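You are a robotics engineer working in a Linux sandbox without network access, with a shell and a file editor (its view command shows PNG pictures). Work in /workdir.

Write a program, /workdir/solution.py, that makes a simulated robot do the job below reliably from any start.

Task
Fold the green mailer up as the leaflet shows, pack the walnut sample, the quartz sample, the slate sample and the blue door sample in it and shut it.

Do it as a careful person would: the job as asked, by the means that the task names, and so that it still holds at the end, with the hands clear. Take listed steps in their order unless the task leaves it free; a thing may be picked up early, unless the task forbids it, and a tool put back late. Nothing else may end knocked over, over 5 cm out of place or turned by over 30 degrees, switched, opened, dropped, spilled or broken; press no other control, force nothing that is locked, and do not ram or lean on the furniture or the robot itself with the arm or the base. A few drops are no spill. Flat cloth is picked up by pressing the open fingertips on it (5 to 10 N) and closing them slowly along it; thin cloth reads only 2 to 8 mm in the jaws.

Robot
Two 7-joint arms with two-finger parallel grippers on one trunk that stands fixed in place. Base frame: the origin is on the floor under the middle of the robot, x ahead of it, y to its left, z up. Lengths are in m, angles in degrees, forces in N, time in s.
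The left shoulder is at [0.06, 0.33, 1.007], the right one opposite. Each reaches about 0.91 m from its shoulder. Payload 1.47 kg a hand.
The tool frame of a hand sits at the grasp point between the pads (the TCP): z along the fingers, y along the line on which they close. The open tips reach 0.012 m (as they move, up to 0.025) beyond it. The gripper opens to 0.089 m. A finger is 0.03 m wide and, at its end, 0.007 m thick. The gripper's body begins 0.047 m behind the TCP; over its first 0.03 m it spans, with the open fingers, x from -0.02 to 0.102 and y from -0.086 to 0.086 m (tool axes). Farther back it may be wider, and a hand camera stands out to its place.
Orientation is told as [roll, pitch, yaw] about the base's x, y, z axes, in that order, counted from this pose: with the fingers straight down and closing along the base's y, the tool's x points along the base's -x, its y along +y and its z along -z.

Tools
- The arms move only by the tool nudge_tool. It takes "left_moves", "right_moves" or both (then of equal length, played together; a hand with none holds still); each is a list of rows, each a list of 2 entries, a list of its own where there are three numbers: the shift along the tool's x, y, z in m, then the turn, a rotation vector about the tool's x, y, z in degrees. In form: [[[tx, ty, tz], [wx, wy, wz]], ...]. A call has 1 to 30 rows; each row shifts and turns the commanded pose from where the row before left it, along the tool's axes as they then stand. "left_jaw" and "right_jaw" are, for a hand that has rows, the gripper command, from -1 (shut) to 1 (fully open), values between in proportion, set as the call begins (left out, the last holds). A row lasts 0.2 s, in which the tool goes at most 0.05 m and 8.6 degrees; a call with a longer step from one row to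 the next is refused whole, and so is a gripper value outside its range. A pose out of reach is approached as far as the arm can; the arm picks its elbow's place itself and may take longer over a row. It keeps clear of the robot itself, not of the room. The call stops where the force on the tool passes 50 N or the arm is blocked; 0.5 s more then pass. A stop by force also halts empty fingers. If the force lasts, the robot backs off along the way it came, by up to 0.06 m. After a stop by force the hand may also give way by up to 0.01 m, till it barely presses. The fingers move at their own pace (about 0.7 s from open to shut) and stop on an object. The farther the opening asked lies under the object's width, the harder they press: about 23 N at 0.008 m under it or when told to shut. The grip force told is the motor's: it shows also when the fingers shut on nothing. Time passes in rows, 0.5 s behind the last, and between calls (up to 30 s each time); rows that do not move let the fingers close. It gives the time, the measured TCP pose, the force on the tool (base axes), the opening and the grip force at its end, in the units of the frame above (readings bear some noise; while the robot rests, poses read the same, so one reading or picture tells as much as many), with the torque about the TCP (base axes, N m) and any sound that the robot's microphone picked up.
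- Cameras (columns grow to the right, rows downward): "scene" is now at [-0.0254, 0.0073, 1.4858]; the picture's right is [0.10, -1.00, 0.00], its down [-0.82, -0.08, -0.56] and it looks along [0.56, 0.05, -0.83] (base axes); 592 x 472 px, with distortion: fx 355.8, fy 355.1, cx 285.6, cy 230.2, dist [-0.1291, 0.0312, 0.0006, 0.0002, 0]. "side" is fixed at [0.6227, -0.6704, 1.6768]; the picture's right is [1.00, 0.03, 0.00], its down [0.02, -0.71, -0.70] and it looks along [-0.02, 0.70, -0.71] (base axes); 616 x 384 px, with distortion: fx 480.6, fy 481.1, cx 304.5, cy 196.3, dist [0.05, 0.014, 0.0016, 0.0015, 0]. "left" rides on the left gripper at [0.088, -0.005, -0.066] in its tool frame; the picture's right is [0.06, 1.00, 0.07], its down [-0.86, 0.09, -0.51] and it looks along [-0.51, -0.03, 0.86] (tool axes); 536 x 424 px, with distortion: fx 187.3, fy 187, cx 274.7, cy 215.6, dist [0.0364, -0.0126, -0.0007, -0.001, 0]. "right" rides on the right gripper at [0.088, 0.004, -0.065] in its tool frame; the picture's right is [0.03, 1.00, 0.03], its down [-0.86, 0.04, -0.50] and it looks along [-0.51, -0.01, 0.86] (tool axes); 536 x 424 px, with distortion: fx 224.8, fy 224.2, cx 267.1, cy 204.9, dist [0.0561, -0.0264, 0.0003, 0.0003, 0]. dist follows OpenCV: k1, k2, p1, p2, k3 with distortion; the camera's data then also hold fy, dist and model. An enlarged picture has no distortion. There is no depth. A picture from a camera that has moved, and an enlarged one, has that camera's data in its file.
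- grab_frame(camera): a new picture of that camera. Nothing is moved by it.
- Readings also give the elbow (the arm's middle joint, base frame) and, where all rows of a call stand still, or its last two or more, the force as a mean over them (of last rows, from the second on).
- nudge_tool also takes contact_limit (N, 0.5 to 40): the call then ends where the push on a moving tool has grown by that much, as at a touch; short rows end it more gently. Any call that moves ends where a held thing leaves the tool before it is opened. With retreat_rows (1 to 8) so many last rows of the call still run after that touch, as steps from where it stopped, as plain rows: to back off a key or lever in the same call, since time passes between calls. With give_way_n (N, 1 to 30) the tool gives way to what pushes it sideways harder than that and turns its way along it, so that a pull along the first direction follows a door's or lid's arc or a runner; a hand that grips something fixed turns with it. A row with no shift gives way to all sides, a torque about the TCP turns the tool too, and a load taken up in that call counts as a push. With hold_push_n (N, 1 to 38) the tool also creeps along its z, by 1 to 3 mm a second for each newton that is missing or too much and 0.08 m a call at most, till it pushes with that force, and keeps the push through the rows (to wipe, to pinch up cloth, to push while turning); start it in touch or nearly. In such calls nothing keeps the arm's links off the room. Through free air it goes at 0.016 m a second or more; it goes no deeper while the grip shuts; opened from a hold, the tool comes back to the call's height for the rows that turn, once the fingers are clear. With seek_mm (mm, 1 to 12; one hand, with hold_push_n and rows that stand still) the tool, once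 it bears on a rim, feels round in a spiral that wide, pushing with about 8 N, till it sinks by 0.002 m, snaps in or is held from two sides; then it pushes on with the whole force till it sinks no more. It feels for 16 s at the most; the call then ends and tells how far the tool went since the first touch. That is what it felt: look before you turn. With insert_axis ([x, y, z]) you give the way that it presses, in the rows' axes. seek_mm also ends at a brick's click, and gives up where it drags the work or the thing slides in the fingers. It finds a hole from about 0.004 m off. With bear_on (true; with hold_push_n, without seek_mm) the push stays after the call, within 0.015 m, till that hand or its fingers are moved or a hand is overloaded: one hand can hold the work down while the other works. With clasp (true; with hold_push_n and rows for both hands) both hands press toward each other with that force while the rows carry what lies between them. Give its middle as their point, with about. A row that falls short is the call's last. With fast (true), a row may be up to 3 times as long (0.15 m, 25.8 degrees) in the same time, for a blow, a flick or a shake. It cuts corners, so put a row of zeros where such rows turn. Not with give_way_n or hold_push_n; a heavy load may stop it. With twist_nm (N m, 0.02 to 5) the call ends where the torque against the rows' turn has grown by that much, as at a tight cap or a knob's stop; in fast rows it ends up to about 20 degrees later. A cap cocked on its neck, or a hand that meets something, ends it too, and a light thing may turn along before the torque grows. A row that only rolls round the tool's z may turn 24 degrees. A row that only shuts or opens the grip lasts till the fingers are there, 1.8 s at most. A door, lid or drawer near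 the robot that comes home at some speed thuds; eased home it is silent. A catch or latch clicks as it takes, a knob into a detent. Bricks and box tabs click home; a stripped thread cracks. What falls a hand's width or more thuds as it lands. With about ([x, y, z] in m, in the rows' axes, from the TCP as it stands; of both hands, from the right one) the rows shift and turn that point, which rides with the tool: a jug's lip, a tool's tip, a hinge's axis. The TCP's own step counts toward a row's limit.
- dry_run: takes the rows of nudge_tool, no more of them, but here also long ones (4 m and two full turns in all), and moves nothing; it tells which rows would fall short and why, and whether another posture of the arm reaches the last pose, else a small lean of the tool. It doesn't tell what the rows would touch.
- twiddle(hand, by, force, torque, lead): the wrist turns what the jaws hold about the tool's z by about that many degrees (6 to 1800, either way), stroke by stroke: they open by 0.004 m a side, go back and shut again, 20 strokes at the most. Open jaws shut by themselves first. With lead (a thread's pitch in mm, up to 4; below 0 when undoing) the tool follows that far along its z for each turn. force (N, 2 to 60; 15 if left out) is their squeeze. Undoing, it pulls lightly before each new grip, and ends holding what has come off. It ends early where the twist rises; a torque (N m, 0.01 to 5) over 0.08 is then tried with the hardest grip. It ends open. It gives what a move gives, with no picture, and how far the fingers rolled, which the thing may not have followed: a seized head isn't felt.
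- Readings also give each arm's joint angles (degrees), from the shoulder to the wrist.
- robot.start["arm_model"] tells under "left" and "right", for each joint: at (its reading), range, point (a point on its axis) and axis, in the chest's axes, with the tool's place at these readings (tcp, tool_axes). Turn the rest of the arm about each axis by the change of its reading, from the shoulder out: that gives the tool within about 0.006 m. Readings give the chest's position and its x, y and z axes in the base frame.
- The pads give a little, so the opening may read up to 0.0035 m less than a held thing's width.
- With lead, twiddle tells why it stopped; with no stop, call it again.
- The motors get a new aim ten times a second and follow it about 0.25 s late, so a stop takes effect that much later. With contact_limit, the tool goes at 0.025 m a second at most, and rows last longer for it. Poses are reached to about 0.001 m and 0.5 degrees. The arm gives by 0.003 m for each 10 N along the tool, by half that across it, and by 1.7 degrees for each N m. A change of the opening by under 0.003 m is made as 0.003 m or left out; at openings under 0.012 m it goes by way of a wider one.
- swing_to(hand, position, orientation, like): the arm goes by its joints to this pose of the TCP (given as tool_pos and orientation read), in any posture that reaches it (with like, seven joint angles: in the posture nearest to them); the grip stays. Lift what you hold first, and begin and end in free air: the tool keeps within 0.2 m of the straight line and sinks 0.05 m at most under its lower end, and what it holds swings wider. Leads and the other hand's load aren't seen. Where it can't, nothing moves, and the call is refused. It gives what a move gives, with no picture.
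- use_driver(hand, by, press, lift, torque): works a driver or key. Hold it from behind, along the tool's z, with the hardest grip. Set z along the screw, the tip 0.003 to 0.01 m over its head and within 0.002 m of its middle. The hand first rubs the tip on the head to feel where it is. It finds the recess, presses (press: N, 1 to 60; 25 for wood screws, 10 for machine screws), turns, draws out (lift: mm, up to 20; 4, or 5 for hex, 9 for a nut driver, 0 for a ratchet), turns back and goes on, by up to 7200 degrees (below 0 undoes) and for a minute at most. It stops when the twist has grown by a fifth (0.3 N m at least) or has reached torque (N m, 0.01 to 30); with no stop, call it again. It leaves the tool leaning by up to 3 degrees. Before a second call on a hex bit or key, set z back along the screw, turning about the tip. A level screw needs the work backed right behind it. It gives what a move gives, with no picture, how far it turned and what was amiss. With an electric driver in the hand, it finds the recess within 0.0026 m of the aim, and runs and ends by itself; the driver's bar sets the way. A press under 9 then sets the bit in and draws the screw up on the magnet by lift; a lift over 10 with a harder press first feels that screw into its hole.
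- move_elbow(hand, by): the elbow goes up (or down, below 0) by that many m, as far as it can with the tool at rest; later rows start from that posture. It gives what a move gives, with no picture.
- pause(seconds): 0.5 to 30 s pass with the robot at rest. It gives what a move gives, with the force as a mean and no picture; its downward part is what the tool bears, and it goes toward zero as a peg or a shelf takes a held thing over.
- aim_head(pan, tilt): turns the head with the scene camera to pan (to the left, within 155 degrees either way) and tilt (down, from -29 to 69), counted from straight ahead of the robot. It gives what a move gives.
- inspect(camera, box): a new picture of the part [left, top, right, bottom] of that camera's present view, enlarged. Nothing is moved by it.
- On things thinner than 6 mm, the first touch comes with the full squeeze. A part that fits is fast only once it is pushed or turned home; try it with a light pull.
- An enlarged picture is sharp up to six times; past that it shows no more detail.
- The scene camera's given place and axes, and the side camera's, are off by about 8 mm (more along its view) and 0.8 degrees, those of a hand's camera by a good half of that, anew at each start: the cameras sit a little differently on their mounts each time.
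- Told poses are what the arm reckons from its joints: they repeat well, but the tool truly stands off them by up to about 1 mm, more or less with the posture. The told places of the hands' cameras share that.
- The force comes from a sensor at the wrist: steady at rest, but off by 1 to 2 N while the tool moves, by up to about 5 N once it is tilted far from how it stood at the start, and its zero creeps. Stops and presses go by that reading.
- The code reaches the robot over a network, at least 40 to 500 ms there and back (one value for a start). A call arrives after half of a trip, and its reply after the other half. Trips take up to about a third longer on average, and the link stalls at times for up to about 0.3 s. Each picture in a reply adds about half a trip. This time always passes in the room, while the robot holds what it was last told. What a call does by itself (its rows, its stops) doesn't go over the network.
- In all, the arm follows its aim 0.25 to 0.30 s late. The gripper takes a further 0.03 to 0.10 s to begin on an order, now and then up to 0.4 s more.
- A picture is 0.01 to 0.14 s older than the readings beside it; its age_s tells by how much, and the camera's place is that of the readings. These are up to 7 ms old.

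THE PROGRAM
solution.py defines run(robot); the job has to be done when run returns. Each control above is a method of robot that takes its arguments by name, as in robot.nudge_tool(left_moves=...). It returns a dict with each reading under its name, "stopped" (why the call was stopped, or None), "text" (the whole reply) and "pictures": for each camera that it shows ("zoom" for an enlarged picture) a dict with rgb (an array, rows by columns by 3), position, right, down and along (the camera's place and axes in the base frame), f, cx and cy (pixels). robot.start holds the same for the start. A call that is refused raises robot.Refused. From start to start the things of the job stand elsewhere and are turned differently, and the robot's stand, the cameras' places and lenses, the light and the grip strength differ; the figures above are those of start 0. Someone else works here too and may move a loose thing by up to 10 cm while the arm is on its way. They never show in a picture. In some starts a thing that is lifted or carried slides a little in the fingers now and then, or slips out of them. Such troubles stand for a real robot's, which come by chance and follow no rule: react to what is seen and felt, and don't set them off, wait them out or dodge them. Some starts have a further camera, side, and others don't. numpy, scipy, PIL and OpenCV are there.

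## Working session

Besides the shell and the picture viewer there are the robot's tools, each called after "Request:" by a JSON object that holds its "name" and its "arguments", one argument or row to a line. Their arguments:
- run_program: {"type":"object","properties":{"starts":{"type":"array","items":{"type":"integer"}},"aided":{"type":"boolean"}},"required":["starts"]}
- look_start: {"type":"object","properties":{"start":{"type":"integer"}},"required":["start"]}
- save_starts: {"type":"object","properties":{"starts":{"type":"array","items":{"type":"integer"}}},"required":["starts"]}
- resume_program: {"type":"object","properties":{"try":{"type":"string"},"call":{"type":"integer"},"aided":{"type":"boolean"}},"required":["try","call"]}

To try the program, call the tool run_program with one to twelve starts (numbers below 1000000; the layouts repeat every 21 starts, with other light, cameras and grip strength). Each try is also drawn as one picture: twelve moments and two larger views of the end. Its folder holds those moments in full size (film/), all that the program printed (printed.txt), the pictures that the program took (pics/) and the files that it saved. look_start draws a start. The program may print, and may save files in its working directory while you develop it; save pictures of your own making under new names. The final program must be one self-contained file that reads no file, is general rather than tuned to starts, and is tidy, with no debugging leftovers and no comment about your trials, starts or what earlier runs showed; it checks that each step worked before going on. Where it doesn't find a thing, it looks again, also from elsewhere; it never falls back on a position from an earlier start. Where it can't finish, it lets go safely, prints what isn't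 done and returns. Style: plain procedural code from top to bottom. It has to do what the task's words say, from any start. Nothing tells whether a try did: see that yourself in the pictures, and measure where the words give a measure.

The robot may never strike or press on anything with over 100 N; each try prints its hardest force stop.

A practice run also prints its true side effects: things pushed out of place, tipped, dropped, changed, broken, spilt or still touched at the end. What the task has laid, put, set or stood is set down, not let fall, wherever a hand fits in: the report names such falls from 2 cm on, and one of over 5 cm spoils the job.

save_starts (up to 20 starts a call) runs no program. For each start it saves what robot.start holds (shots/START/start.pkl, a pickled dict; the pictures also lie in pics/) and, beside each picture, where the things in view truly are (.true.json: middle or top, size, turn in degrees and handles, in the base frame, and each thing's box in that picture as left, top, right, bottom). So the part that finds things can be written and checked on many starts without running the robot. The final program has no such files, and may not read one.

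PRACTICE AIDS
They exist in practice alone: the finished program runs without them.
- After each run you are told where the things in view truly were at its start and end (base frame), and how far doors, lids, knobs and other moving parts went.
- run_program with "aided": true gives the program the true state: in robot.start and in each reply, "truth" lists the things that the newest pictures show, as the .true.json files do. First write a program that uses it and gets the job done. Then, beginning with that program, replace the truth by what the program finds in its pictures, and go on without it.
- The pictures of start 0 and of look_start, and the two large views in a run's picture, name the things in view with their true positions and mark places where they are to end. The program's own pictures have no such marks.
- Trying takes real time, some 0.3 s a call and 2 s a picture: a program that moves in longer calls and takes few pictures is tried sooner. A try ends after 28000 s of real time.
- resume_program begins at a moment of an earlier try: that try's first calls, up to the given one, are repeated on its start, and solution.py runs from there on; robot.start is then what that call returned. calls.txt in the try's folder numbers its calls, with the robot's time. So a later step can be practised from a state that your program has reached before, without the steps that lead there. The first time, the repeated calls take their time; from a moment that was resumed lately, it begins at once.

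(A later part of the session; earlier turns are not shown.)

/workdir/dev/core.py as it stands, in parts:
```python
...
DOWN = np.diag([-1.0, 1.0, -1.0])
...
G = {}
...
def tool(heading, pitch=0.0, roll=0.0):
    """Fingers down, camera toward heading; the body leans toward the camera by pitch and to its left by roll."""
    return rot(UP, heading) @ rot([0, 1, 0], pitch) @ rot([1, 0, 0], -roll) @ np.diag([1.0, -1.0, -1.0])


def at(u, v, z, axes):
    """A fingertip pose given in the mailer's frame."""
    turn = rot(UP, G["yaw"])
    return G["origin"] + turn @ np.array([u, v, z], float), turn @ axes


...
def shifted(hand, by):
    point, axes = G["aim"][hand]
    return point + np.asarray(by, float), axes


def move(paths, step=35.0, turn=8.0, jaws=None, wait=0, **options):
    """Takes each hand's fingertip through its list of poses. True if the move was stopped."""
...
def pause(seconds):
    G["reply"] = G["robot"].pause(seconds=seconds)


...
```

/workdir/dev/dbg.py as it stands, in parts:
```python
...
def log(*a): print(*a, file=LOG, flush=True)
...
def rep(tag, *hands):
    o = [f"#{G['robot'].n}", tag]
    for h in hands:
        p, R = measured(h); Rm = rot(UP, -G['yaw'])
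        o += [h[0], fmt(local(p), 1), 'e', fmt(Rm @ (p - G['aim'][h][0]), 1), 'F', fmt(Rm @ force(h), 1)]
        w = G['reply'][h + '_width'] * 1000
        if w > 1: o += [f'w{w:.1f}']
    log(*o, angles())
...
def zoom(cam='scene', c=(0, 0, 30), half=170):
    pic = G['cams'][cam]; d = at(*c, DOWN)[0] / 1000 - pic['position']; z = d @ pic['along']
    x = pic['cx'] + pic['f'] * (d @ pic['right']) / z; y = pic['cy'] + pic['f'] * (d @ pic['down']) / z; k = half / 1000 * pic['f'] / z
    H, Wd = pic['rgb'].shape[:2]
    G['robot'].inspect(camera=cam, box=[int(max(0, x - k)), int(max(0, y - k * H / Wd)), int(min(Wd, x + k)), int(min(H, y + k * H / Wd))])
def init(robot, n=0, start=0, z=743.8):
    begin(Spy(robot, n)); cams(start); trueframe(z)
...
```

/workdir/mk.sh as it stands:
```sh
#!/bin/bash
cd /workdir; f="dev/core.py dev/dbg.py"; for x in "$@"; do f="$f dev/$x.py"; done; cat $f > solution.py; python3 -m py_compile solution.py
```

```bash
cd /workdir; ./lg 600
```

```text
#127 press r 44.2,-50.8,33.9 e -0.0,0.2,4.0 F 2.6,-3.6,18.1 w3.2 F=90 Lbe=91 Lfe=90 Lin=20 Lout=90 Ltop=55 Rfe=-8 |0,0,-0
#129 R l -47.7,15.4,71.1 e 1.0,-0.2,-0.3 F 0.3,-0.5,2.0 w56.4 r 44.1,-50.7,33.8 e -0.1,0.3,3.9 F 2.6,-3.3,17.3 w3.2 B=79 F=90 Lbe=95 Lfe=90 Lin=19 Lout=90 Ltop=75 Rfe=-8 |0,0,-0
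   q left 44,20,-8,119,-36,32,168
#130 R l -69.0,14.3,47.2 e 2.7,-1.3,-1.1 F 3.5,-0.0,0.6 w56.8 r 44.0,-50.5,33.8 e -0.2,0.4,4.0 F 2.3,-3.0,17.4 w3.2 B=80 F=90 Lbe=89 Lfe=89 Lin=75 Lout=88 Ltop=75 Rfe=-8 |-1,0,-0
#132 R-88,39 l -76.0,14.1,46.8 e 3.7,-1.5,-1.5 F 4.0,-0.8,0.9 w56.8 B=80 F=90 Lbe=89 Lfe=89 Lin=89 Lout=89 Ltop=72 Rfe=-8 |-2,0,-0
#133 R-94,39 l -80.2,13.6,47.1 e 5.6,-2.0,-1.3 F 6.3,-0.2,0.6 w56.8 B=80 F=90 Lbe=89 Lfe=89 Lin=97 Lout=89 Ltop=70 Rfe=-8 |-3,0,1
#134 R-99,39 l -84.0,13.9,47.6 e 6.7,-1.8,-0.8 F 7.3,-1.3,0.4 w56.8 B=80 F=90 Lbe=89 Lfe=89 Lin=104 Lout=89 Ltop=69 Rfe=-8 |-4,0,1
#135 R-103,39 l -86.1,13.5,47.5 e 8.6,-2.1,-0.9 F 9.3,-1.2,0.3 w56.8 B=80 F=90 Lbe=90 Lfe=89 Lin=108 Lout=90 Ltop=68 Rfe=-8 |-5,0,1
#136 R-103,36 l -86.5,13.5,47.3 e 8.2,-2.1,2.0 F 7.5,-3.0,4.5 w56.8 B=80 F=90 Lbe=90 Lfe=90 Lin=109 Lout=90 Ltop=68 Rfe=-8 |-5,0,1
#137 R-103,33 l -86.7,14.5,46.7 e 8.0,-1.1,4.3 F 6.7,-3.8,9.4 w58.0 B=80 F=90 Lbe=90 Lfe=90 Lin=109 Lout=90 Ltop=69 Rfe=-8 |-5,0,1
#138 R-103,30 l -87.0,15.2,46.3 e 7.8,-0.5,7.0 F 6.2,-3.9,11.9 w58.4 B=81 F=90 Lbe=90 Lfe=90 Lin=109 Lout=90 Ltop=69 Rfe=-8 |-5,0,1
#139 R-103,27 l -87.2,16.2,45.8 e 7.5,0.6,9.5 F 5.2,-4.7,16.3 w59.1 B=81 F=90 Lbe=90 Lfe=90 Lin=109 Lout=90 Ltop=69 Rfe=-8 |-5,0,1
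#140 R-103,24 l -87.2,17.3,45.6 e 7.5,1.7,12.2 F 3.8,-4.6,20.2 w60.0 B=81 F=90 Lbe=90 Lfe=90 Lin=109 Lout=90 Ltop=70 Rfe=-8 |-5,0,1
#141 R-103,21 l -87.4,18.6,44.9 e 7.3,3.0,14.6 F 3.0,-4.8,23.0 w60.7 B=81 F=89 Lbe=90 Lfe=90 Lin=109 Lout=90 Ltop=70 Rfe=-8 |-5,0,1
   q left 43,20,-13,125,-42,24,172
   [145 nudge_tool] stopped in row 7 (left hand): the held thing left the tool; the commanded pose is now the measured one
#145 rel l -83.9,20.0,46.8 e 0.0,0.0,0.0 F 0.6,-1.9,4.2 w56.4 r 41.3,-51.0,33.8 e -2.9,-0.0,4.0 F 0.5,0.2,1.5 w2.8 B=82 F=89 Lbe=90 Lfe=90 Lin=107 Lout=90 Ltop=72 Rfe=-8 |-3,0,1
#146 rel l -41.8,15.8,52.8 e -0.1,0.1,-1.6 F 0.0,-0.6,0.1 w55.2 r 41.0,-50.9,33.8 e -3.2,0.1,4.0 F -0.3,0.1,0.1 w2.8 B=82 F=89 Lbe=89 Lfe=90 Lin=107 Lout=90 Ltop=72 Rfe=-8 |-4,0,1
```

View /tmp/m.png

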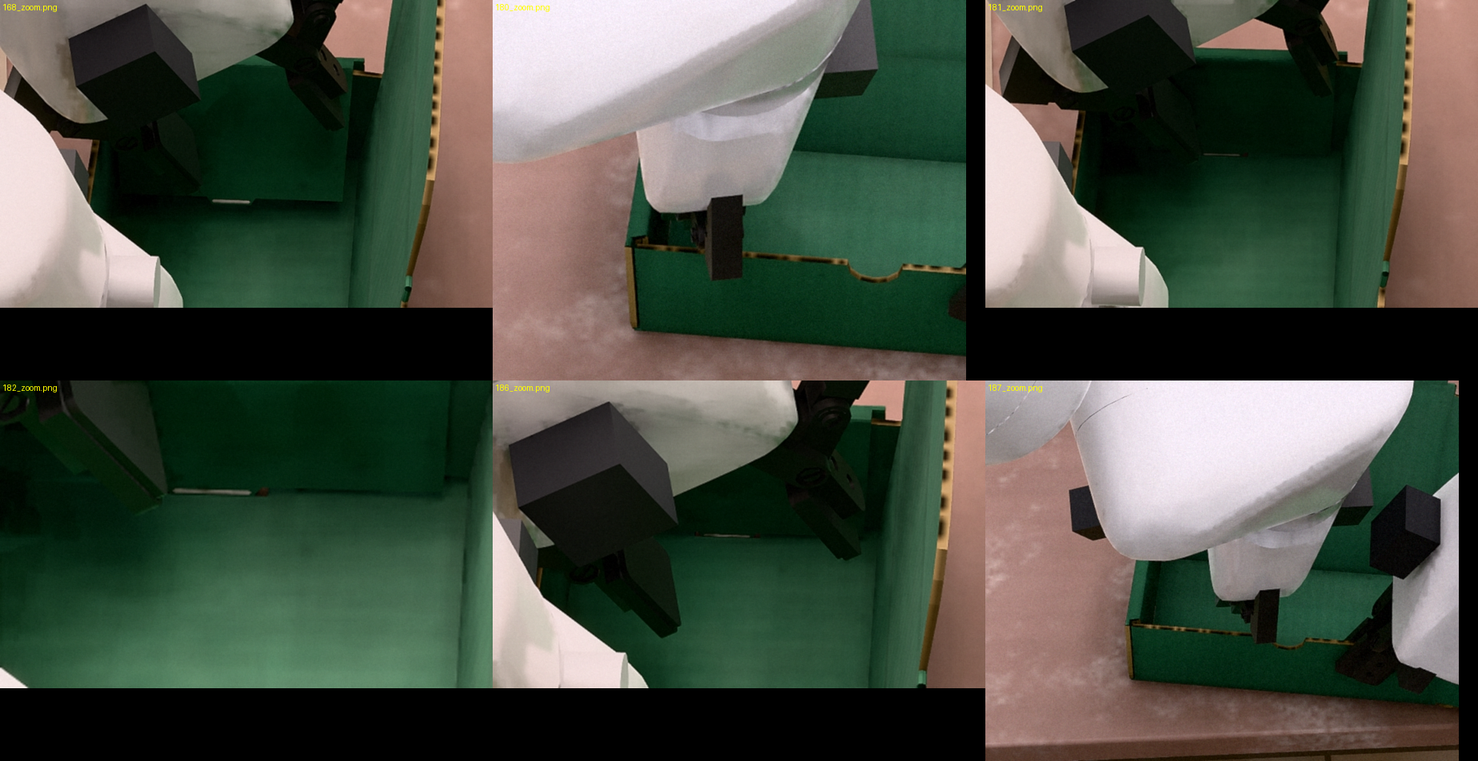

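```bash
cd /workdir
cp dev/x10.py dev/x10e.py
cat > dev/x11.py <<'E'
def run(robot):
    init(robot,146); 
    H=tool(0,25); O=tool(180,0)
    move({'right':G['aim']['right']},jaws={'right':30},wait=2)
    P=tool(0,50)
    move({'right':[at(45,-53,90,H),at(200,-20,110,P),at(200,100,110,P),at(70,100,110,P)],'left':[at(-50,0,90,tool(190,0,15)),at(-95,-10,90,O),at(-95,-10,70,O)]})
    move({'left':at(-95,-10,68,O),'right':G['aim']['right']},jaws={'left':0,'right':0},wait=4); rep('over','left')
    def press(n):
        move({'left':at(-95,-10,50,O)},step=3,contact_limit=2); rep('touch','left')
        for i in range(n): move({'left':shifted('left',[0,0,-4])},wait=2); rep('press','left')
        move({'left':at(-95,-10,68,O)},step=8,wait=1); rep('up','left')
    press(4)
    move({'right':at(70,59,110,P)},step=8,wait=1); rep('B','right')
    press(5)
    zoom('side',(-90,0,30),60)
    move({'right':at(70,100,110,P)},step=8,wait=1); rep('B','right')
    zoom('scene',(-80,0,30),80)
E
./mk.sh model x11
```

```text
(no output)
```

Request:
{"name": "resume_program", "arguments": {
  "try": "031_start0",
  "call": 146,
  "aided": true
}}

```text
start 0: the program ran to its end; ended at 305 s after 20 calls; force stops 0; side effects: none; picture: runs/032_start0/film.png
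truly, at the start (base frame, m): green mailer middle [0.51, 0.157, 0.746], turned -84.0 degrees; walnut sample middle [0.625, 0.413, 0.752], turned -129.0 degrees; green mailer inside top [0.514, 0.157, 0.747], turned -84.0 degrees; quartz sample middle [0.732, -0.159, 0.752], turned -62.0 degrees; slate sample middle [0.794, -0.055, 0.752], turned 124.0 degrees; blue door sample middle [0.599, 0.499, 0.752], turned 50.0 degrees; green mailer left inner wall middle [0.491, 0.347, 0.746], turned to 0.0 degrees (shut 90.0, open 0.0); green mailer left wall top middle [0.494, 0.316, 0.746], turned to -0.0 degrees (shut 90.0, open 0.0); green mailer left outer wall middle [0.497, 0.284, 0.746], turned to -0.0 degrees (shut 90.0, open 0.0); green mailer left back ear middle [0.577, 0.281, 0.746], turned to 0.0 degrees (shut 90.0, open 0.0); green mailer left front ear middle [0.42, 0.266, 0.746], turned to -0.0 degrees (shut 90.0, open 0.0); green mailer left lid wing middle [0.658, 0.28, 0.746], turned to 0.0 degrees (shut 90.0, open 0.0); green mailer back wall middle [0.59, 0.165, 0.746], turned to -0.0 degrees (shut 90.0, open 0.0); green mailer front wall middle [0.43, 0.149, 0.746], turned to -0.0 degrees (shut 90.0, open 0.0); green mailer lid middle [0.669, 0.173, 0.746], turned to -0.0 degrees (shut 90.0, open 0.0)
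truly, at the end (base frame, m): green mailer middle [0.526, 0.018, 0.746], turned -94.0 degrees; walnut sample middle [0.625, 0.413, 0.752], turned -129.0 degrees; green mailer inside top [0.53, 0.017, 0.747], turned -94.0 degrees; quartz sample middle [0.619, -0.4, 0.752], turned 0.0 degrees; slate sample middle [0.54, -0.429, 0.752], turned 90.0 degrees; blue door sample middle [0.599, 0.499, 0.752], turned 50.0 degrees; green mailer left wall top middle [0.533, 0.112, 0.803], turned to 94.4 degrees (shut 90.0, open 0.0); green mailer left inner wall middle [0.532, 0.109, 0.775], turned to 84.9 degrees (shut 90.0, open 0.0); green mailer left outer wall middle [0.533, 0.116, 0.775], turned to 89.5 degrees (shut 90.0, open 0.0); green mailer right lid wing middle [0.567, -0.094, 0.854], turned to 1.5 degrees (shut 90.0, open 0.0); green mailer left front ear middle [0.503, 0.115, 0.774], turned to 89.4 degrees (shut 90.0, open 0.0); green mailer left lid wing middle [0.584, 0.121, 0.854], turned to 0.4 degrees (shut 90.0, open 0.0); green mailer left back ear middle [0.562, 0.11, 0.773], turned to 89.4 degrees (shut 90.0, open 0.0); green mailer lid middle [0.576, 0.014, 0.854], turned to 1.5 degrees (shut 90.0, open 0.0); green mailer front wall middle [0.473, 0.022, 0.774], turned to 88.4 degrees (shut 90.0, open 0.0); green mailer right back ear middle [0.571, -0.104, 0.773], turned to -6.9 degrees (shut 90.0, open 0.0)
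truly, parts that move: green mailer left inner wall turns from 90 (shut) to 0 (open) degrees: 0 at the start, 0 to 109.4 on the way, 84.9 at the end; green mailer left wall top turns from 90 (shut) to 0 (open) degrees: -0 at the start, -0 to 94.5 on the way, 94.4 at the end; green mailer left outer wall turns from 90 (shut) to 0 (open) degrees: -0 at the start, -0 to 90.4 on the way, 89.5 at the end; green mailer left back ear turns from 90 (shut) to 0 (open) degrees: 0 at the start, 0 to 95.3 on the way, 89.4 at the end; green mailer left front ear turns from 90 (shut) to 0 (open) degrees: -0 at the start, -0 to 90 on the way, 89.4 at the end; green mailer left lid wing turns from 90 (shut) to 0 (open) degrees: 0 at the start, 0 to 0.4 on the way, 0.4 at the end; green mailer back wall turns from 90 (shut) to 0 (open) degrees: -0 at the start, -0 to 88.4 on the way, 88.4 at the end; green mailer front wall turns from 90 (shut) to 0 (open) degrees: -0 at the start, -0 to 90.3 on the way, 88.4 at the end
```

```bash
cd /workdir; ./lg 600
```

```text
#149 over l -94.4,-10.5,67.5 e 0.6,-0.5,-0.5 F 0.0,-0.1,0.2 F=89 Lbe=90 Lfe=90 Lin=107 Lout=90 Ltop=72 Rbe=-7 Rwg=1 |-15,-5,-2
#150 touch l -94.7,-10.3,62.7 e 0.0,0.0,0.0 F -0.1,-0.3,0.7 F=87 Lbe=89 Lfe=89 Lin=104 Lout=90 Ltop=76 Rbe=-7 Rwg=1 |-15,-5,-2
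#151 press l -94.0,-9.8,62.2 e 0.7,0.5,3.5 F 0.1,-1.9,5.6 F=86 Lbe=89 Lfe=89 Lin=101 Lout=90 Ltop=78 Rbe=-7 Rwg=1 |-15,-5,-2
   [152 nudge_tool] heard: click
#152 press l -93.5,-9.8,61.7 e 1.2,0.5,7.0 F 0.4,-3.2,11.0 F=88 Lbe=90 Lfe=90 Lin=98 Lout=90 Ltop=81 Rbe=-7 Rwg=1 |-15,-5,-2
#153 press l -92.6,-9.2,60.0 e 2.0,1.1,9.3 F -0.1,-5.1,15.8 B=88 F=88 Lbe=90 Lfe=90 Lin=86 Lout=90 Ltop=94 Rwg=1 |-15,-4,-2
#154 press l -92.6,-9.1,59.8 e 2.1,1.2,13.1 F -1.3,-8.5,22.4 B=88 F=88 Lbe=90 Lfe=90 Lin=86 Lout=90 Ltop=94 Rwg=1 |-15,-4,-2
#155 up l -95.0,-10.4,68.0 e -0.0,-0.4,0.0 F 0.1,-0.1,0.4 F=88 Lbe=89 Lfe=89 Lin=85 Lout=90 Ltop=94 Rbe=-7 Rwg=1 |-15,-5,-2
#156 B r 69.8,59.6,110.8 e -0.2,0.6,0.8 F 0.6,0.3,0.6 F=88 Lbe=89 Lfe=89 Lin=85 Lout=90 Ltop=94 lid=2 Rbe=-7 Rwg=2 |-16,-7,-4
#157 touch l -94.7,-9.9,60.3 e 0.0,0.0,0.0 F 0.3,-0.6,1.0 F=88 Lbe=89 Lfe=89 Lin=85 Lout=90 Ltop=94 lid=2 Rbe=-7 Rwg=2 |-16,-7,-4
#158 press l -94.5,-10.0,60.1 e 0.3,-0.1,3.8 F -0.1,-3.2,7.8 F=88 Lbe=90 Lfe=90 Lin=85 Lout=90 Ltop=94 lid=2 Rbe=-7 Rwg=2 |-16,-7,-4
#159 press l -94.0,-9.9,59.8 e 0.7,0.0,7.5 F -1.0,-6.3,14.3 F=88 Lbe=90 Lfe=90 Lin=85 Lout=90 Ltop=94 lid=2 Rbe=-7 Rwg=2 |-16,-7,-4
#160 press l -93.7,-9.5,59.7 e 1.0,0.5,11.4 F -1.8,-8.3,21.3 F=88 Lbe=90 Lfe=90 Lin=85 Lout=90 Ltop=94 lid=2 Rbe=-7 Rwg=2 |-16,-6,-4
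#161 press l -93.6,-9.4,59.6 e 1.1,0.6,15.3 F -3.9,-10.9,26.7 F=88 Lbe=90 Lfe=90 Lin=85 Lout=90 Ltop=94 lid=2 Rbe=-7 Rwg=2 |-16,-6,-4
#162 press l -93.3,-8.5,59.6 e 1.5,1.4,19.3 F -3.7,-11.8,32.7 F=88 Lbe=90 Lfe=90 Lin=85 Lout=90 Ltop=94 lid=2 Rbe=-7 Rwg=3 |-16,-5,-4
#163 up l -95.4,-10.8,67.5 e -0.4,-0.8,-0.5 F 0.4,-0.5,0.2 F=88 Lbe=89 Lfe=89 Lin=85 Lout=90 Ltop=94 lid=2 Rbe=-7 Rwg=2 |-17,-6,-4
#165 B r 69.3,100.0,110.6 e -0.7,0.0,0.6 F -0.5,0.2,0.0 F=88 Lbe=89 Lfe=89 Lin=85 Lout=90 Ltop=94 lid=2 Rbe=-7 Rwg=2 |-17,-6,-4
```

```bash
cd /workdir
cat > dev/x10.py <<'E'
def run(robot):
    init(robot,126); 
    move({'right':shifted('right',[0,0,-4])},wait=1); rep('press','right')
    def C(u,z,p=0,v=-20):
        O=tool(180,p); return at(*(np.array([u,v,z])-15*O[:,0]),O)
    O=tool(180)
    move({'left':[at(-95,-10,66,O)]},step=8,wait=1); rep('near','left')
    for z in (60,55,50,46): move({'left':[at(-95,-10,z,O)]},step=4,wait=2); rep('top','left')
    pause(3); rep('top','left')
    move({'left':[at(-95,-10,62,O)]+[C(*p) for p in [(-55,60),(-55,52),(-57,42),(-62,32),(-68,24),(-74,19)]]},step=10,wait=1); rep('R','left','right')
    for u in range(-82,-108,-3):
        move({'left':C(u,14,-3)},step=6,wait=1); rep('R%s'%u,'left')
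        if 'click' in G['reply']['text'].lower(): log([k for k in G['reply']]); break
    zoom('scene',(-70,0,30),100)
    move({'left':[C(-80,18),C(-70,18)]},step=6,wait=1); rep('rel','left','right')
    zoom('side',(-80,0,30),80); zoom('scene',(-50,0,50),150)
E
./mk.sh model x10
```

```text
(no output)
```

Request:
{"name": "resume_program", "arguments": {
  "try": "027_start0",
  "call": 126,
  "aided": true
}}

```text
start 0: the program ran to its end; ended at 278 s after 21 calls; force stops 0; side effects: sample mailer front is still touched; picture: runs/033_start0/film.png
truly, at the start (base frame, m): green mailer middle [0.51, 0.157, 0.746], turned -84.0 degrees; walnut sample middle [0.625, 0.413, 0.752], turned -129.0 degrees; green mailer inside top [0.514, 0.157, 0.747], turned -84.0 degrees; quartz sample middle [0.732, -0.159, 0.752], turned -62.0 degrees; slate sample middle [0.794, -0.055, 0.752], turned 124.0 degrees; blue door sample middle [0.599, 0.499, 0.752], turned 50.0 degrees; green mailer left inner wall middle [0.491, 0.347, 0.746], turned to 0.0 degrees (shut 90.0, open 0.0); green mailer left wall top middle [0.494, 0.316, 0.746], turned to -0.0 degrees (shut 90.0, open 0.0); green mailer left outer wall middle [0.497, 0.284, 0.746], turned to -0.0 degrees (shut 90.0, open 0.0); green mailer left back ear middle [0.577, 0.281, 0.746], turned to 0.0 degrees (shut 90.0, open 0.0); green mailer left front ear middle [0.42, 0.266, 0.746], turned to -0.0 degrees (shut 90.0, open 0.0); green mailer left lid wing middle [0.658, 0.28, 0.746], turned to 0.0 degrees (shut 90.0, open 0.0); green mailer back wall middle [0.59, 0.165, 0.746], turned to -0.0 degrees (shut 90.0, open 0.0); green mailer front wall middle [0.43, 0.149, 0.746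], turned to -0.0 degrees (shut 90.0, open 0.0); green mailer lid middle [0.669, 0.173, 0.746], turned to -0.0 degrees (shut 90.0, open 0.0)
truly, at the end (base frame, m): green mailer middle [0.532, 0.003, 0.746], turned -90.0 degrees; walnut sample middle [0.625, 0.413, 0.752], turned -129.0 degrees; green mailer inside top [0.536, 0.003, 0.747], turned -90.0 degrees; quartz sample middle [0.619, -0.4, 0.752], turned 0.0 degrees; slate sample middle [0.54, -0.429, 0.752], turned 90.0 degrees; blue door sample middle [0.599, 0.499, 0.752], turned 50.0 degrees; green mailer left inner wall middle [0.532, 0.095, 0.778], turned to 107.0 degrees (shut 90.0, open 0.0); green mailer left front ear middle [0.503, 0.098, 0.773], turned to 89.5 degrees (shut 90.0, open 0.0); green mailer left wall top middle [0.532, 0.098, 0.805], turned to 72.0 degrees (shut 90.0, open 0.0); green mailer left outer wall middle [0.532, 0.102, 0.775], turned to 89.8 degrees (shut 90.0, open 0.0); green mailer front wall middle [0.48, 0.003, 0.774], turned to 89.4 degrees (shut 90.0, open 0.0); green mailer right front ear middle [0.477, -0.114, 0.773], turned to -7.5 degrees (shut 90.0, open 0.0); green mailer left back ear middle [0.566, 0.098, 0.776], turned to 89.4 degrees (shut 90.0, open 0.0); green mailer back wall middle [0.588, 0.003, 0.774], turned to 81.7 degrees (shut 90.0, open 0.0); green mailer right outer wall middle [0.532, -0.124, 0.746], turned to 0.8 degrees (shut 90.0, open 0.0); green mailer lid middle [0.598, 0.003, 0.853], turned to 0.9 degrees (shut 90.0, open 0.0)
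truly, parts that move: green mailer left inner wall turns from 90 (shut) to 0 (open) degrees: 0 at the start, 0 to 108.9 on the way, 107 at the end; green mailer left wall top turns from 90 (shut) to 0 (open) degrees: -0 at the start, -0 to 84.6 on the way, 72 at the end; green mailer left outer wall turns from 90 (shut) to 0 (open) degrees: -0 at the start, -0 to 90.3 on the way, 89.8 at the end; green mailer left back ear turns from 90 (shut) to 0 (open) degrees: 0 at the start, 0 to 97 on the way, 89.4 at the end; green mailer left front ear turns from 90 (shut) to 0 (open) degrees: -0 at the start, -0 to 89.8 on the way, 89.5 at the end; green mailer left lid wing turns from 90 (shut) to 0 (open) degrees: 0 at the start, 0 to 0.4 on the way, 0.4 at the end; green mailer back wall turns from 90 (shut) to 0 (open) degrees: -0 at the start, -0 to 81.7 on the way, 81.7 at the end; green mailer front wall turns from 90 (shut) to 0 (open) degrees: -0 at the start, -0 to 90.3 on the way, 89.4 at the end
```

```bash
cd /workdir; ./lg 600
```

```text
#127 press r 44.2,-50.8,33.9 e -0.0,0.2,4.0 F 2.7,-3.7,17.9 w3.2 F=90 Lbe=91 Lfe=90 Lin=20 Lout=90 Ltop=55 Rfe=-8 |0,0,-0
#128 near l -94.9,-10.3,65.5 e 0.1,-0.3,-0.5 F -0.1,0.8,2.1 B=79 F=90 Lbe=85 Lfe=88 Lin=17 Lout=74 Ltop=81 Rfe=-8 |0,0,-0
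#129 top l -92.8,-10.4,62.4 e 2.2,-0.4,2.4 F 0.6,-0.8,6.3 B=79 F=90 Lbe=88 Lfe=88 Lin=20 Lout=75 Ltop=82 Rfe=-8 |0,0,-0
#130 top l -92.1,-10.3,61.7 e 2.9,-0.3,6.7 F 0.8,-3.9,14.0 B=79 F=90 Lbe=90 Lfe=88 Lin=23 Lout=76 Ltop=81 Rfe=-8 |0,0,-0
#131 top l -91.0,-10.3,61.4 e 4.0,-0.3,11.4 F 0.3,-7.0,21.1 F=90 Lbe=92 Lfe=88 Lin=22 Lout=77 Ltop=82 Rfe=-8 |0,0,-0
#132 top l -89.3,-10.1,61.4 e 5.7,-0.1,15.4 F -0.1,-9.8,28.0 F=90 Lbe=96 Lfe=88 Lin=18 Lout=78 Ltop=83 Rfe=-8 |0,0,-0
#133 top l -89.0,-10.0,61.3 e 6.0,0.0,15.3 F 0.3,-9.5,27.4 F=90 Lbe=97 Lfe=89 Lin=17 Lout=78 Ltop=85 Rfe=-8 |0,0,-0
#134 R l -58.0,-20.8,18.8 e 1.0,-0.8,-0.2 F 1.4,0.0,1.4 r 44.0,-50.5,33.7 e -0.2,0.4,3.9 F 2.3,-3.3,17.1 w3.2 B=81 F=90 Lbe=92 Lfe=90 Lin=76 Lout=90 Ltop=82 Rfe=-8 |-1,0,-0
#135 R-82 l -65.1,-20.9,13.4 e 1.9,-0.9,0.2 F 2.4,-1.7,2.3 B=82 F=90 Lbe=89 Lfe=89 Lin=85 Lout=89 Ltop=82 Rfe=-8 |-1,0,-0
#136 R-85 l -66.1,-20.8,13.4 e 4.0,-0.8,0.2 F 5.2,-0.5,1.5 B=82 F=90 Lbe=89 Lfe=89 Lin=87 Lout=89 Ltop=81 Rfe=-8 |-1,0,-0
#137 R-88 l -67.9,-21.2,13.5 e 5.1,-1.2,0.3 F 6.3,-0.0,0.8 B=82 F=90 Lbe=89 Lfe=89 Lin=89 Lout=89 Ltop=79 Rfe=-8 |-2,0,-0
#138 R-91 l -70.3,-21.6,13.6 e 5.8,-1.6,0.4 F 7.3,-1.2,1.5 B=82 F=90 Lbe=89 Lfe=89 Lin=95 Lout=89 Ltop=76 Rfe=-8 |-3,0,1
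#139 R-94 l -72.4,-21.4,13.5 e 6.7,-1.4,0.3 F 7.1,-1.1,1.4 B=82 F=90 Lbe=89 Lfe=89 Lin=100 Lout=89 Ltop=73 Rfe=-8 |-3,0,1
#140 R-97 l -75.5,-21.5,13.6 e 6.6,-1.5,0.4 F 7.3,-1.1,1.3 B=82 F=90 Lbe=89 Lfe=89 Lin=106 Lout=90 Ltop=70 Rfe=-8 |-4,0,1
#141 R-100 l -79.2,-21.5,13.2 e 5.9,-1.5,0.0 F 7.1,-0.9,0.5 B=82 F=90 Lbe=90 Lfe=90 Lin=109 Lout=90 Ltop=71 Rfe=-8 |-4,0,1
#142 R-103 l -80.2,-21.5,13.4 e 7.8,-1.5,0.2 F 10.2,-0.9,0.6 B=82 F=90 Lbe=90 Lfe=90 Lin=109 Lout=90 Ltop=72 Rfe=-8 |-5,0,1
#143 R-106 l -81.8,-22.3,13.3 e 9.2,-2.3,0.1 F 12.1,-1.8,0.5 B=82 F=90 Lbe=90 Lfe=90 Lin=108 Lout=90 Ltop=72 Rfe=-8 |-7,0,1
#145 rel l -54.8,-20.7,17.0 e 0.2,-0.7,-1.0 F -0.2,-0.6,0.2 r 38.4,-50.7,33.7 e -5.8,0.3,3.8 F -4.9,0.6,13.5 w3.2 B=82 F=89 Lbe=89 Lfe=90 Lin=107 Lout=90 Ltop=72 Rfe=-8 |-6,0,1
```

```bash
cd /workdir; cat > dev/x10.py <<'E'
def run(robot):
    init(robot,126); 
    move({'right':shifted('right',[0,0,-4])},wait=1); rep('press','right')
    def C(u,z,p=0,v=-20):
        O=tool(180,p); return at(*(np.array([u,v,z])-15*O[:,0]),O)
    O=tool(180)
    move({'left':[at(-75,-10,85,O),at(-100,-10,90,O),at(-108,-10,77,O)]},step=8,wait=1); rep('near','left')
    for u,z in ((-100,72),(-95,66),(-92,60),(-89,54),(-88,48)): move({'left':[at(u,-10,z,O)]},step=4,wait=2); rep('top','left')
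    pause(3); rep('top','left')
    move({'left':[at(-90,-10,60,O)]+[C(*p) for p in [(-55,60),(-55,52),(-57,42),(-62,32),(-68,26),(-74,23)]]},step=10,wait=1); rep('R','left','right')
    for u,z in ((-84,21),(-92,19),(-96,17),(-99,15),(-102,13),(-104,11),(-104,11),(-100,10),(-96,9),(-92,9)):
        move({'left':C(u,z,-3)},step=6,wait=2); rep('R%s'%u,'left')
    move({'left':[C(-80,18),C(-75,18)]},step=6,wait=1); rep('rel','left','right')
    move({'left':[C(-75,70),at(-98,-10,70,O)]}); 
    move({'left':at(-98,-10,50,O)},step=3,contact_limit=2); rep('touch','left')
    for i in range(4): move({'left':shifted('left',[0,0,-4])},wait=2); rep('press','left')
    move({'left':at(-98,-10,68,O)},step=8,wait=1); rep('up','left')
    move({'left':at(-200,-10,100,O)}); rep('up','left')
E
./mk.sh model x10
```

```text
(no output)
```

Request:
{"name": "resume_program", "arguments": {
  "try": "027_start0",
  "call": 126,
  "aided": true
}}

```text
start 0: the program ran to its end; ended at 294 s after 28 calls; force stops 0; side effects: sample mailer front is still touched; picture: runs/034_start0/film.png
truly, at the start (base frame, m): green mailer middle [0.51, 0.157, 0.746], turned -84.0 degrees; walnut sample middle [0.625, 0.413, 0.752], turned -129.0 degrees; green mailer inside top [0.514, 0.157, 0.747], turned -84.0 degrees; quartz sample middle [0.732, -0.159, 0.752], turned -62.0 degrees; slate sample middle [0.794, -0.055, 0.752], turned 124.0 degrees; blue door sample middle [0.599, 0.499, 0.752], turned 50.0 degrees; green mailer left inner wall middle [0.491, 0.347, 0.746], turned to 0.0 degrees (shut 90.0, open 0.0); green mailer left wall top middle [0.494, 0.316, 0.746], turned to -0.0 degrees (shut 90.0, open 0.0); green mailer left outer wall middle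 [0.497, 0.284, 0.746], turned to -0.0 degrees (shut 90.0, open 0.0); green mailer left back ear middle [0.577, 0.281, 0.746], turned to 0.0 degrees (shut 90.0, open 0.0); green mailer left front ear middle [0.42, 0.266, 0.746], turned to -0.0 degrees (shut 90.0, open 0.0); green mailer left lid wing middle [0.658, 0.28, 0.746], turned to 0.0 degrees (shut 90.0, open 0.0); green mailer back wall middle [0.59, 0.165, 0.746], turned to -0.0 degrees (shut 90.0, open 0.0); green mailer front wall middle [0.43, 0.149, 0.746], turned to -0.0 degrees (shut 90.0, open 0.0); green mailer lid middle [0.669, 0.173, 0.746], turned to -0.0 degrees (shut 90.0, open 0.0)
truly, at the end (base frame, m): green mailer middle [0.533, 0.003, 0.746], turned -90.0 degrees; walnut sample middle [0.625, 0.413, 0.752], turned -129.0 degrees; green mailer inside top [0.537, 0.003, 0.747], turned -90.0 degrees; quartz sample middle [0.619, -0.4, 0.752], turned 0.0 degrees; slate sample middle [0.54, -0.429, 0.752], turned 90.0 degrees; blue door sample middle [0.599, 0.499, 0.752], turned 50.0 degrees; green mailer front wall middle [0.481, 0.003, 0.774], turned to 89.2 degrees (shut 90.0, open 0.0); green mailer right front ear middle [0.477, -0.114, 0.773], turned to -7.5 degrees (shut 90.0, open 0.0); green mailer left inner wall middle [0.533, 0.123, 0.808], turned to 48.6 degrees (shut 90.0, open 0.0); green mailer left wall top middle [0.534, 0.145, 0.787], turned to 51.3 degrees (shut 90.0, open 0.0); green mailer right outer wall middle [0.532, -0.124, 0.746], turned to 0.8 degrees (shut 90.0, open 0.0); green mailer left lid wing middle [0.595, 0.111, 0.853], turned to 0.4 degrees (shut 90.0, open 0.0); green mailer back wall middle [0.587, 0.003, 0.775], turned to 83.9 degrees (shut 90.0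, open 0.0); green mailer left outer wall middle [0.533, 0.123, 0.765], turned to 41.1 degrees (shut 90.0, open 0.0); green mailer right back ear middle [0.589, -0.114, 0.773], turned to -6.9 degrees (shut 90.0, open 0.0); green mailer right wall top middle [0.531, -0.157, 0.747], turned to 1.1 degrees (shut 90.0, open 0.0)
truly, parts that move: green mailer left inner wall turns from 90 (shut) to 0 (open) degrees: 0 at the start, 0 to 84.4 on the way, 48.6 at the end; green mailer left wall top turns from 90 (shut) to 0 (open) degrees: -0 at the start, -0 to 89.6 on the way, 51.3 at the end; green mailer left outer wall turns from 90 (shut) to 0 (open) degrees: -0 at the start, -0 to 90.6 on the way, 41.1 at the end; green mailer left back ear turns from 90 (shut) to 0 (open) degrees: 0 at the start, 0 to 96.3 on the way, 78.9 at the end; green mailer left front ear turns from 90 (shut) to 0 (open) degrees: -0 at the start, -0 to 94 on the way, 84.3 at the end; green mailer left lid wing turns from 90 (shut) to 0 (open) degrees: 0 at the start, 0 to 0.4 on the way, 0.4 at the end; green mailer back wall turns from 90 (shut) to 0 (open) degrees: -0 at the start, -0 to 84 on the way, 83.9 at the end; green mailer front wall turns from 90 (shut) to 0 (open) degrees: -0 at the start, -0 to 90.3 on the way, 89.2 at the end
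```

```bash
cd /workdir; ./lg 600
```

```text
#127 press r 44.2,-50.8,33.9 e -0.0,0.2,4.0 F 2.7,-3.7,17.9 w3.2 F=90 Lbe=91 Lfe=90 Lin=20 Lout=90 Ltop=55 Rfe=-8 |0,0,-0
#128 near l -108.2,-10.4,76.6 e -0.2,-0.4,-0.4 F -0.0,0.2,1.9 B=79 F=90 Lbe=88 Lfe=89 Lin=11 Lout=82 Ltop=40 Rfe=-8 |0,0,-0
#129 top l -99.7,-10.3,71.6 e 0.3,-0.3,-0.4 F -1.5,-0.5,2.6 B=79 F=90 Lbe=90 Lfe=90 Lin=10 Lout=90 Ltop=45 Rfe=-8 |0,0,-0
#130 top l -95.8,-9.7,66.9 e -0.8,0.3,0.9 F -3.2,-1.7,3.8 B=79 F=90 Lbe=91 Lfe=90 Lin=17 Lout=90 Ltop=58 Rfe=-8 |0,0,-0
#131 top l -92.7,-8.7,63.8 e -0.7,1.3,3.8 F -4.4,-1.8,8.9 F=90 Lbe=91 Lfe=90 Lin=25 Lout=90 Ltop=64 Rfe=-8 |0,0,-0
#132 top l -90.9,-8.0,63.2 e -1.9,2.0,9.2 F -8.0,-6.2,19.4 F=90 Lbe=91 Lfe=92 Lin=24 Lout=91 Ltop=66 Rfe=-8 |0,0,-0
#133 top l -90.2,-7.7,62.5 e -2.2,2.3,14.5 F -10.6,-10.7,28.6 F=90 Lbe=91 Lfe=94 Lin=20 Lout=91 Ltop=72 Rfe=-8 |0,0,-0
#134 top l -89.5,-7.4,60.9 e -1.5,2.6,12.9 F -8.8,-8.3,25.0 F=90 Lbe=90 Lfe=92 Lin=14 Lout=91 Ltop=85 Rfe=-8 |0,0,-0
#135 R l -58.4,-20.9,22.5 e 0.6,-0.9,-0.5 F 1.4,-1.1,1.7 r 44.2,-50.5,33.7 e -0.0,0.4,3.9 F 2.1,-3.3,16.5 w3.2 B=83 F=90 Lbe=90 Lfe=90 Lin=66 Lout=90 Ltop=89 Rfe=-8 |0,0,-0
#136 R-84 l -65.8,-20.6,20.5 e 3.2,-0.6,0.3 F 5.0,-0.9,0.4 B=84 F=90 Lbe=89 Lfe=89 Lin=74 Lout=89 Ltop=90 Rfe=-8 |-2,0,-0
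#137 R-92 l -68.3,-20.6,21.2 e 8.7,-0.6,3.0 F 10.1,-1.7,3.7 B=84 F=90 Lbe=89 Lfe=89 Lin=75 Lout=89 Ltop=89 Rfe=-8 |-4,0,1
#138 R-96 l -70.0,-20.8,21.0 e 11.0,-0.8,4.8 F 12.5,-2.4,7.1 B=84 F=90 Lbe=89 Lfe=89 Lin=78 Lout=89 Ltop=87 Rfe=-8 |-5,0,1
#139 R-99 l -71.0,-20.7,20.9 e 13.0,-0.7,6.7 F 14.3,-3.2,9.3 B=84 F=90 Lbe=89 Lfe=89 Lin=79 Lout=89 Ltop=86 Rfe=-8 |-6,1,1
#140 R-102 l -71.7,-20.8,21.0 e 15.4,-0.8,8.8 F 16.4,-4.3,12.1 B=84 F=90 Lbe=89 Lfe=89 Lin=80 Lout=89 Ltop=86 Rfe=-8 |-6,1,1
#141 R-104 l -72.2,-20.7,21.0 e 16.9,-0.7,10.8 F 16.9,-5.4,15.3 B=84 F=89 Lbe=89 Lfe=89 Lin=81 Lout=89 Ltop=85 Rfe=-8 |-6,1,1
#142 R-104 l -72.6,-20.5,20.7 e 16.5,-0.5,10.5 F 16.7,-5.3,15.0 B=84 F=89 Lbe=89 Lfe=89 Lin=82 Lout=89 Ltop=84 Rfe=-8 |-6,1,1
#143 R-100 l -72.1,-19.1,17.9 e 13.0,0.9,8.7 F 13.8,-3.4,12.7 B=84 F=89 Lbe=89 Lfe=89 Lin=83 Lout=89 Ltop=84 Rfe=-8 |-6,1,1
#144 R-96 l -71.5,-18.7,15.0 e 9.6,1.3,6.8 F 10.2,-1.2,9.8 B=84 F=89 Lbe=89 Lfe=89 Lin=84 Lout=89 Ltop=83 Rfe=-8 |-7,1,1
#145 R-92 l -70.8,-18.6,12.7 e 6.2,1.4,4.5 F 7.3,0.0,6.8 B=84 F=89 Lbe=89 Lfe=89 Lin=84 Lout=89 Ltop=82 Rfe=-8 |-7,1,1
#146 rel l -59.2,-20.3,17.2 e 0.8,-0.3,-0.8 F 0.8,-0.7,1.1 r 38.2,-50.3,33.7 e -6.0,0.6,3.8 F -5.8,0.8,12.9 w3.2 B=84 F=89 Lbe=89 Lfe=89 Lin=73 Lout=88 Ltop=81 Rfe=-8 |-6,1,1
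#148 touch l -97.4,-9.9,66.2 e 0.0,0.0,0.0 F 0.1,-0.3,0.7 F=89 Lbe=78 Lfe=84 Lin=59 Lout=40 Ltop=62 Rfe=-8 |-6,0,1
#149 press l -96.4,-9.8,65.6 e 1.0,0.1,3.4 F 0.7,-0.8,5.2 F=89 Lbe=81 Lfe=84 Lin=59 Lout=41 Ltop=62 Rfe=-8 |-6,0,1
#150 press l -94.7,-9.6,64.8 e 2.7,0.4,6.6 F 1.5,-4.4,10.7 F=89 Lbe=86 Lfe=84 Lin=62 Lout=43 Ltop=59 Rfe=-8 |-6,0,1
#151 press l -92.9,-9.4,64.0 e 4.5,0.5,9.8 F 2.6,-5.9,15.5 F=89 Lbe=90 Lfe=85 Lin=65 Lout=45 Ltop=56 Rfe=-8 |-6,1,1
#152 press l -90.6,-9.3,63.0 e 6.8,0.6,12.8 F 4.2,-8.0,20.7 F=89 Lbe=96 Lfe=85 Lin=69 Lout=48 Ltop=52 Rfe=-8 |-6,1,1
#153 up l -98.0,-10.7,67.9 e 0.0,-0.7,-0.1 F 0.3,-0.5,0.2 F=89 Lbe=79 Lfe=84 Lin=62 Lout=41 Ltop=57 Rfe=-8 |-6,1,1
#154 up l -200.8,-11.1,99.8 e -0.8,-1.1,-0.2 F 0.0,-0.4,0.0 B=84 F=89 Lin=49 Lout=41 Ltop=51 Rbe=-7 Rfe=-8 Rtop=1 |-6,1,1
```

```bash
cd /workdir
cat > dev/x10.py <<'E'
def run(robot):
    init(robot,126); 
    move({'right':shifted('right',[0,0,-4])},wait=1); rep('press','right')
    def C(u,z,p=0,v=-20):
        O=tool(180,p); return at(*(np.array([u,v,z])-15*O[:,0]),O)
    O=tool(180)
    for u,z in ((-84,63),(-84,57),(-83,52),(-82,47)): move({'left':C(u,z)},step=4,wait=2); rep('top','left')
    pause(3); rep('top','left')
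    move({'left':[C(*p) for p in [(-82,56),(-62,42),(-64,30),(-68,20),(-74,14)]]},step=10,wait=1); rep('R','left','right')
    for u,z in ((-84,13),(-92,16),(-96,18),(-100,20),(-104,22),(-107,22),(-104,19),(-100,16),(-96,13),(-92,11)):
        move({'left':C(u,z,-3)},step=6,wait=2); rep('R%s'%u,'left')
    move({'left':[C(-80,18),C(-75,18)]},step=6,wait=1); rep('rel','left','right')
    move({'left':[C(-75,70),at(-98,-10,70,O)]}); 
    move({'left':at(-98,-10,50,O)},step=3,contact_limit=2); rep('touch','left')
    for i in range(5): move({'left':shifted('left',[0,0,-4])},wait=2); rep('press','left')
    move({'left':at(-98,-10,68,O)},step=8,wait=1); rep('up','left')
    move({'left':at(-200,-10,100,O)}); rep('up','left')
E
./mk.sh model x10
```

```text
(no output)
```

Request:
{"name": "resume_program", "arguments": {
  "try": "027_start0",
  "call": 126,
  "aided": true
}}

```text
start 0: the program ran to its end; ended at 291 s after 27 calls; force stops 0; side effects: sample mailer front is still touched; picture: runs/035_start0/film.png
truly, at the start (base frame, m): green mailer middle [0.51, 0.157, 0.746], turned -84.0 degrees; walnut sample middle [0.625, 0.413, 0.752], turned -129.0 degrees; green mailer inside top [0.514, 0.157, 0.747], turned -84.0 degrees; quartz sample middle [0.732, -0.159, 0.752], turned -62.0 degrees; slate sample middle [0.794, -0.055, 0.752], turned 124.0 degrees; blue door sample middle [0.599, 0.499, 0.752], turned 50.0 degrees; green mailer left inner wall middle [0.491, 0.347, 0.746], turned to 0.0 degrees (shut 90.0, open 0.0); green mailer left wall top middle [0.494, 0.316, 0.746], turned to -0.0 degrees (shut 90.0, open 0.0); green mailer left outer wall middle [0.497, 0.284, 0.746], turned to -0.0 degrees (shut 90.0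, open 0.0); green mailer left back ear middle [0.577, 0.281, 0.746], turned to 0.0 degrees (shut 90.0, open 0.0); green mailer left front ear middle [0.42, 0.266, 0.746], turned to -0.0 degrees (shut 90.0, open 0.0); green mailer left lid wing middle [0.658, 0.28, 0.746], turned to 0.0 degrees (shut 90.0, open 0.0); green mailer back wall middle [0.59, 0.165, 0.746], turned to -0.0 degrees (shut 90.0, open 0.0); green mailer front wall middle [0.43, 0.149, 0.746], turned to -0.0 degrees (shut 90.0, open 0.0); green mailer lid middle [0.669, 0.173, 0.746], turned to -0.0 degrees (shut 90.0, open 0.0)
truly, at the end (base frame, m): green mailer middle [0.532, 0.002, 0.746], turned -90.0 degrees; walnut sample middle [0.625, 0.413, 0.752], turned -129.0 degrees; green mailer inside top [0.536, 0.002, 0.747], turned -90.0 degrees; quartz sample middle [0.619, -0.4, 0.752], turned 0.0 degrees; slate sample middle [0.54, -0.429, 0.752], turned 90.0 degrees; blue door sample middle [0.599, 0.499, 0.752], turned 50.0 degrees; green mailer front wall middle [0.48, 0.003, 0.774], turned to 89.5 degrees (shut 90.0, open 0.0); green mailer right front ear middle [0.477, -0.114, 0.773], turned to -7.5 degrees (shut 90.0, open 0.0); green mailer right outer wall middle [0.531, -0.125, 0.746], turned to 0.8 degrees (shut 90.0, open 0.0); green mailer left lid wing middle [0.587, 0.11, 0.854], turned to 0.4 degrees (shut 90.0, open 0.0); green mailer left wall top middle [0.533, 0.098, 0.803], turned to 94.0 degrees (shut 90.0, open 0.0); green mailer back wall middle [0.585, 0.002, 0.775], turned to 88.3 degrees (shut 90.0, open 0.0); green mailer right back ear middle [0.586, -0.115, 0.773], turned to -6.9 degrees (shut 90.0, open 0.0); green mailer right wall top middle [0.531,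 -0.157, 0.747], turned to 1.1 degrees (shut 90.0, open 0.0); green mailer right lid wing middle [0.585, -0.106, 0.854], turned to 0.0 degrees (shut 90.0, open 0.0); green mailer lid middle [0.586, 0.002, 0.854], turned to 0.7 degrees (shut 90.0, open 0.0)
truly, parts that move: green mailer left inner wall turns from 90 (shut) to 0 (open) degrees: 0 at the start, 0 to 109.6 on the way, 85.3 at the end; green mailer left wall top turns from 90 (shut) to 0 (open) degrees: -0 at the start, -0 to 94 on the way, 94 at the end; green mailer left outer wall turns from 90 (shut) to 0 (open) degrees: -0 at the start, -0 to 90.5 on the way, 89.5 at the end; green mailer left back ear turns from 90 (shut) to 0 (open) degrees: 0 at the start, 0 to 95.1 on the way, 89.4 at the end; green mailer left front ear turns from 90 (shut) to 0 (open) degrees: -0 at the start, -0 to 90.1 on the way, 89.4 at the end; green mailer left lid wing turns from 90 (shut) to 0 (open) degrees: 0 at the start, 0 to 0.4 on the way, 0.4 at the end; green mailer back wall turns from 90 (shut) to 0 (open) degrees: -0 at the start, -0 to 88.3 on the way, 88.3 at the end; green mailer front wall turns from 90 (shut) to 0 (open) degrees: -0 at the start, -0 to 90.3 on the way, 89.5 at the end
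```

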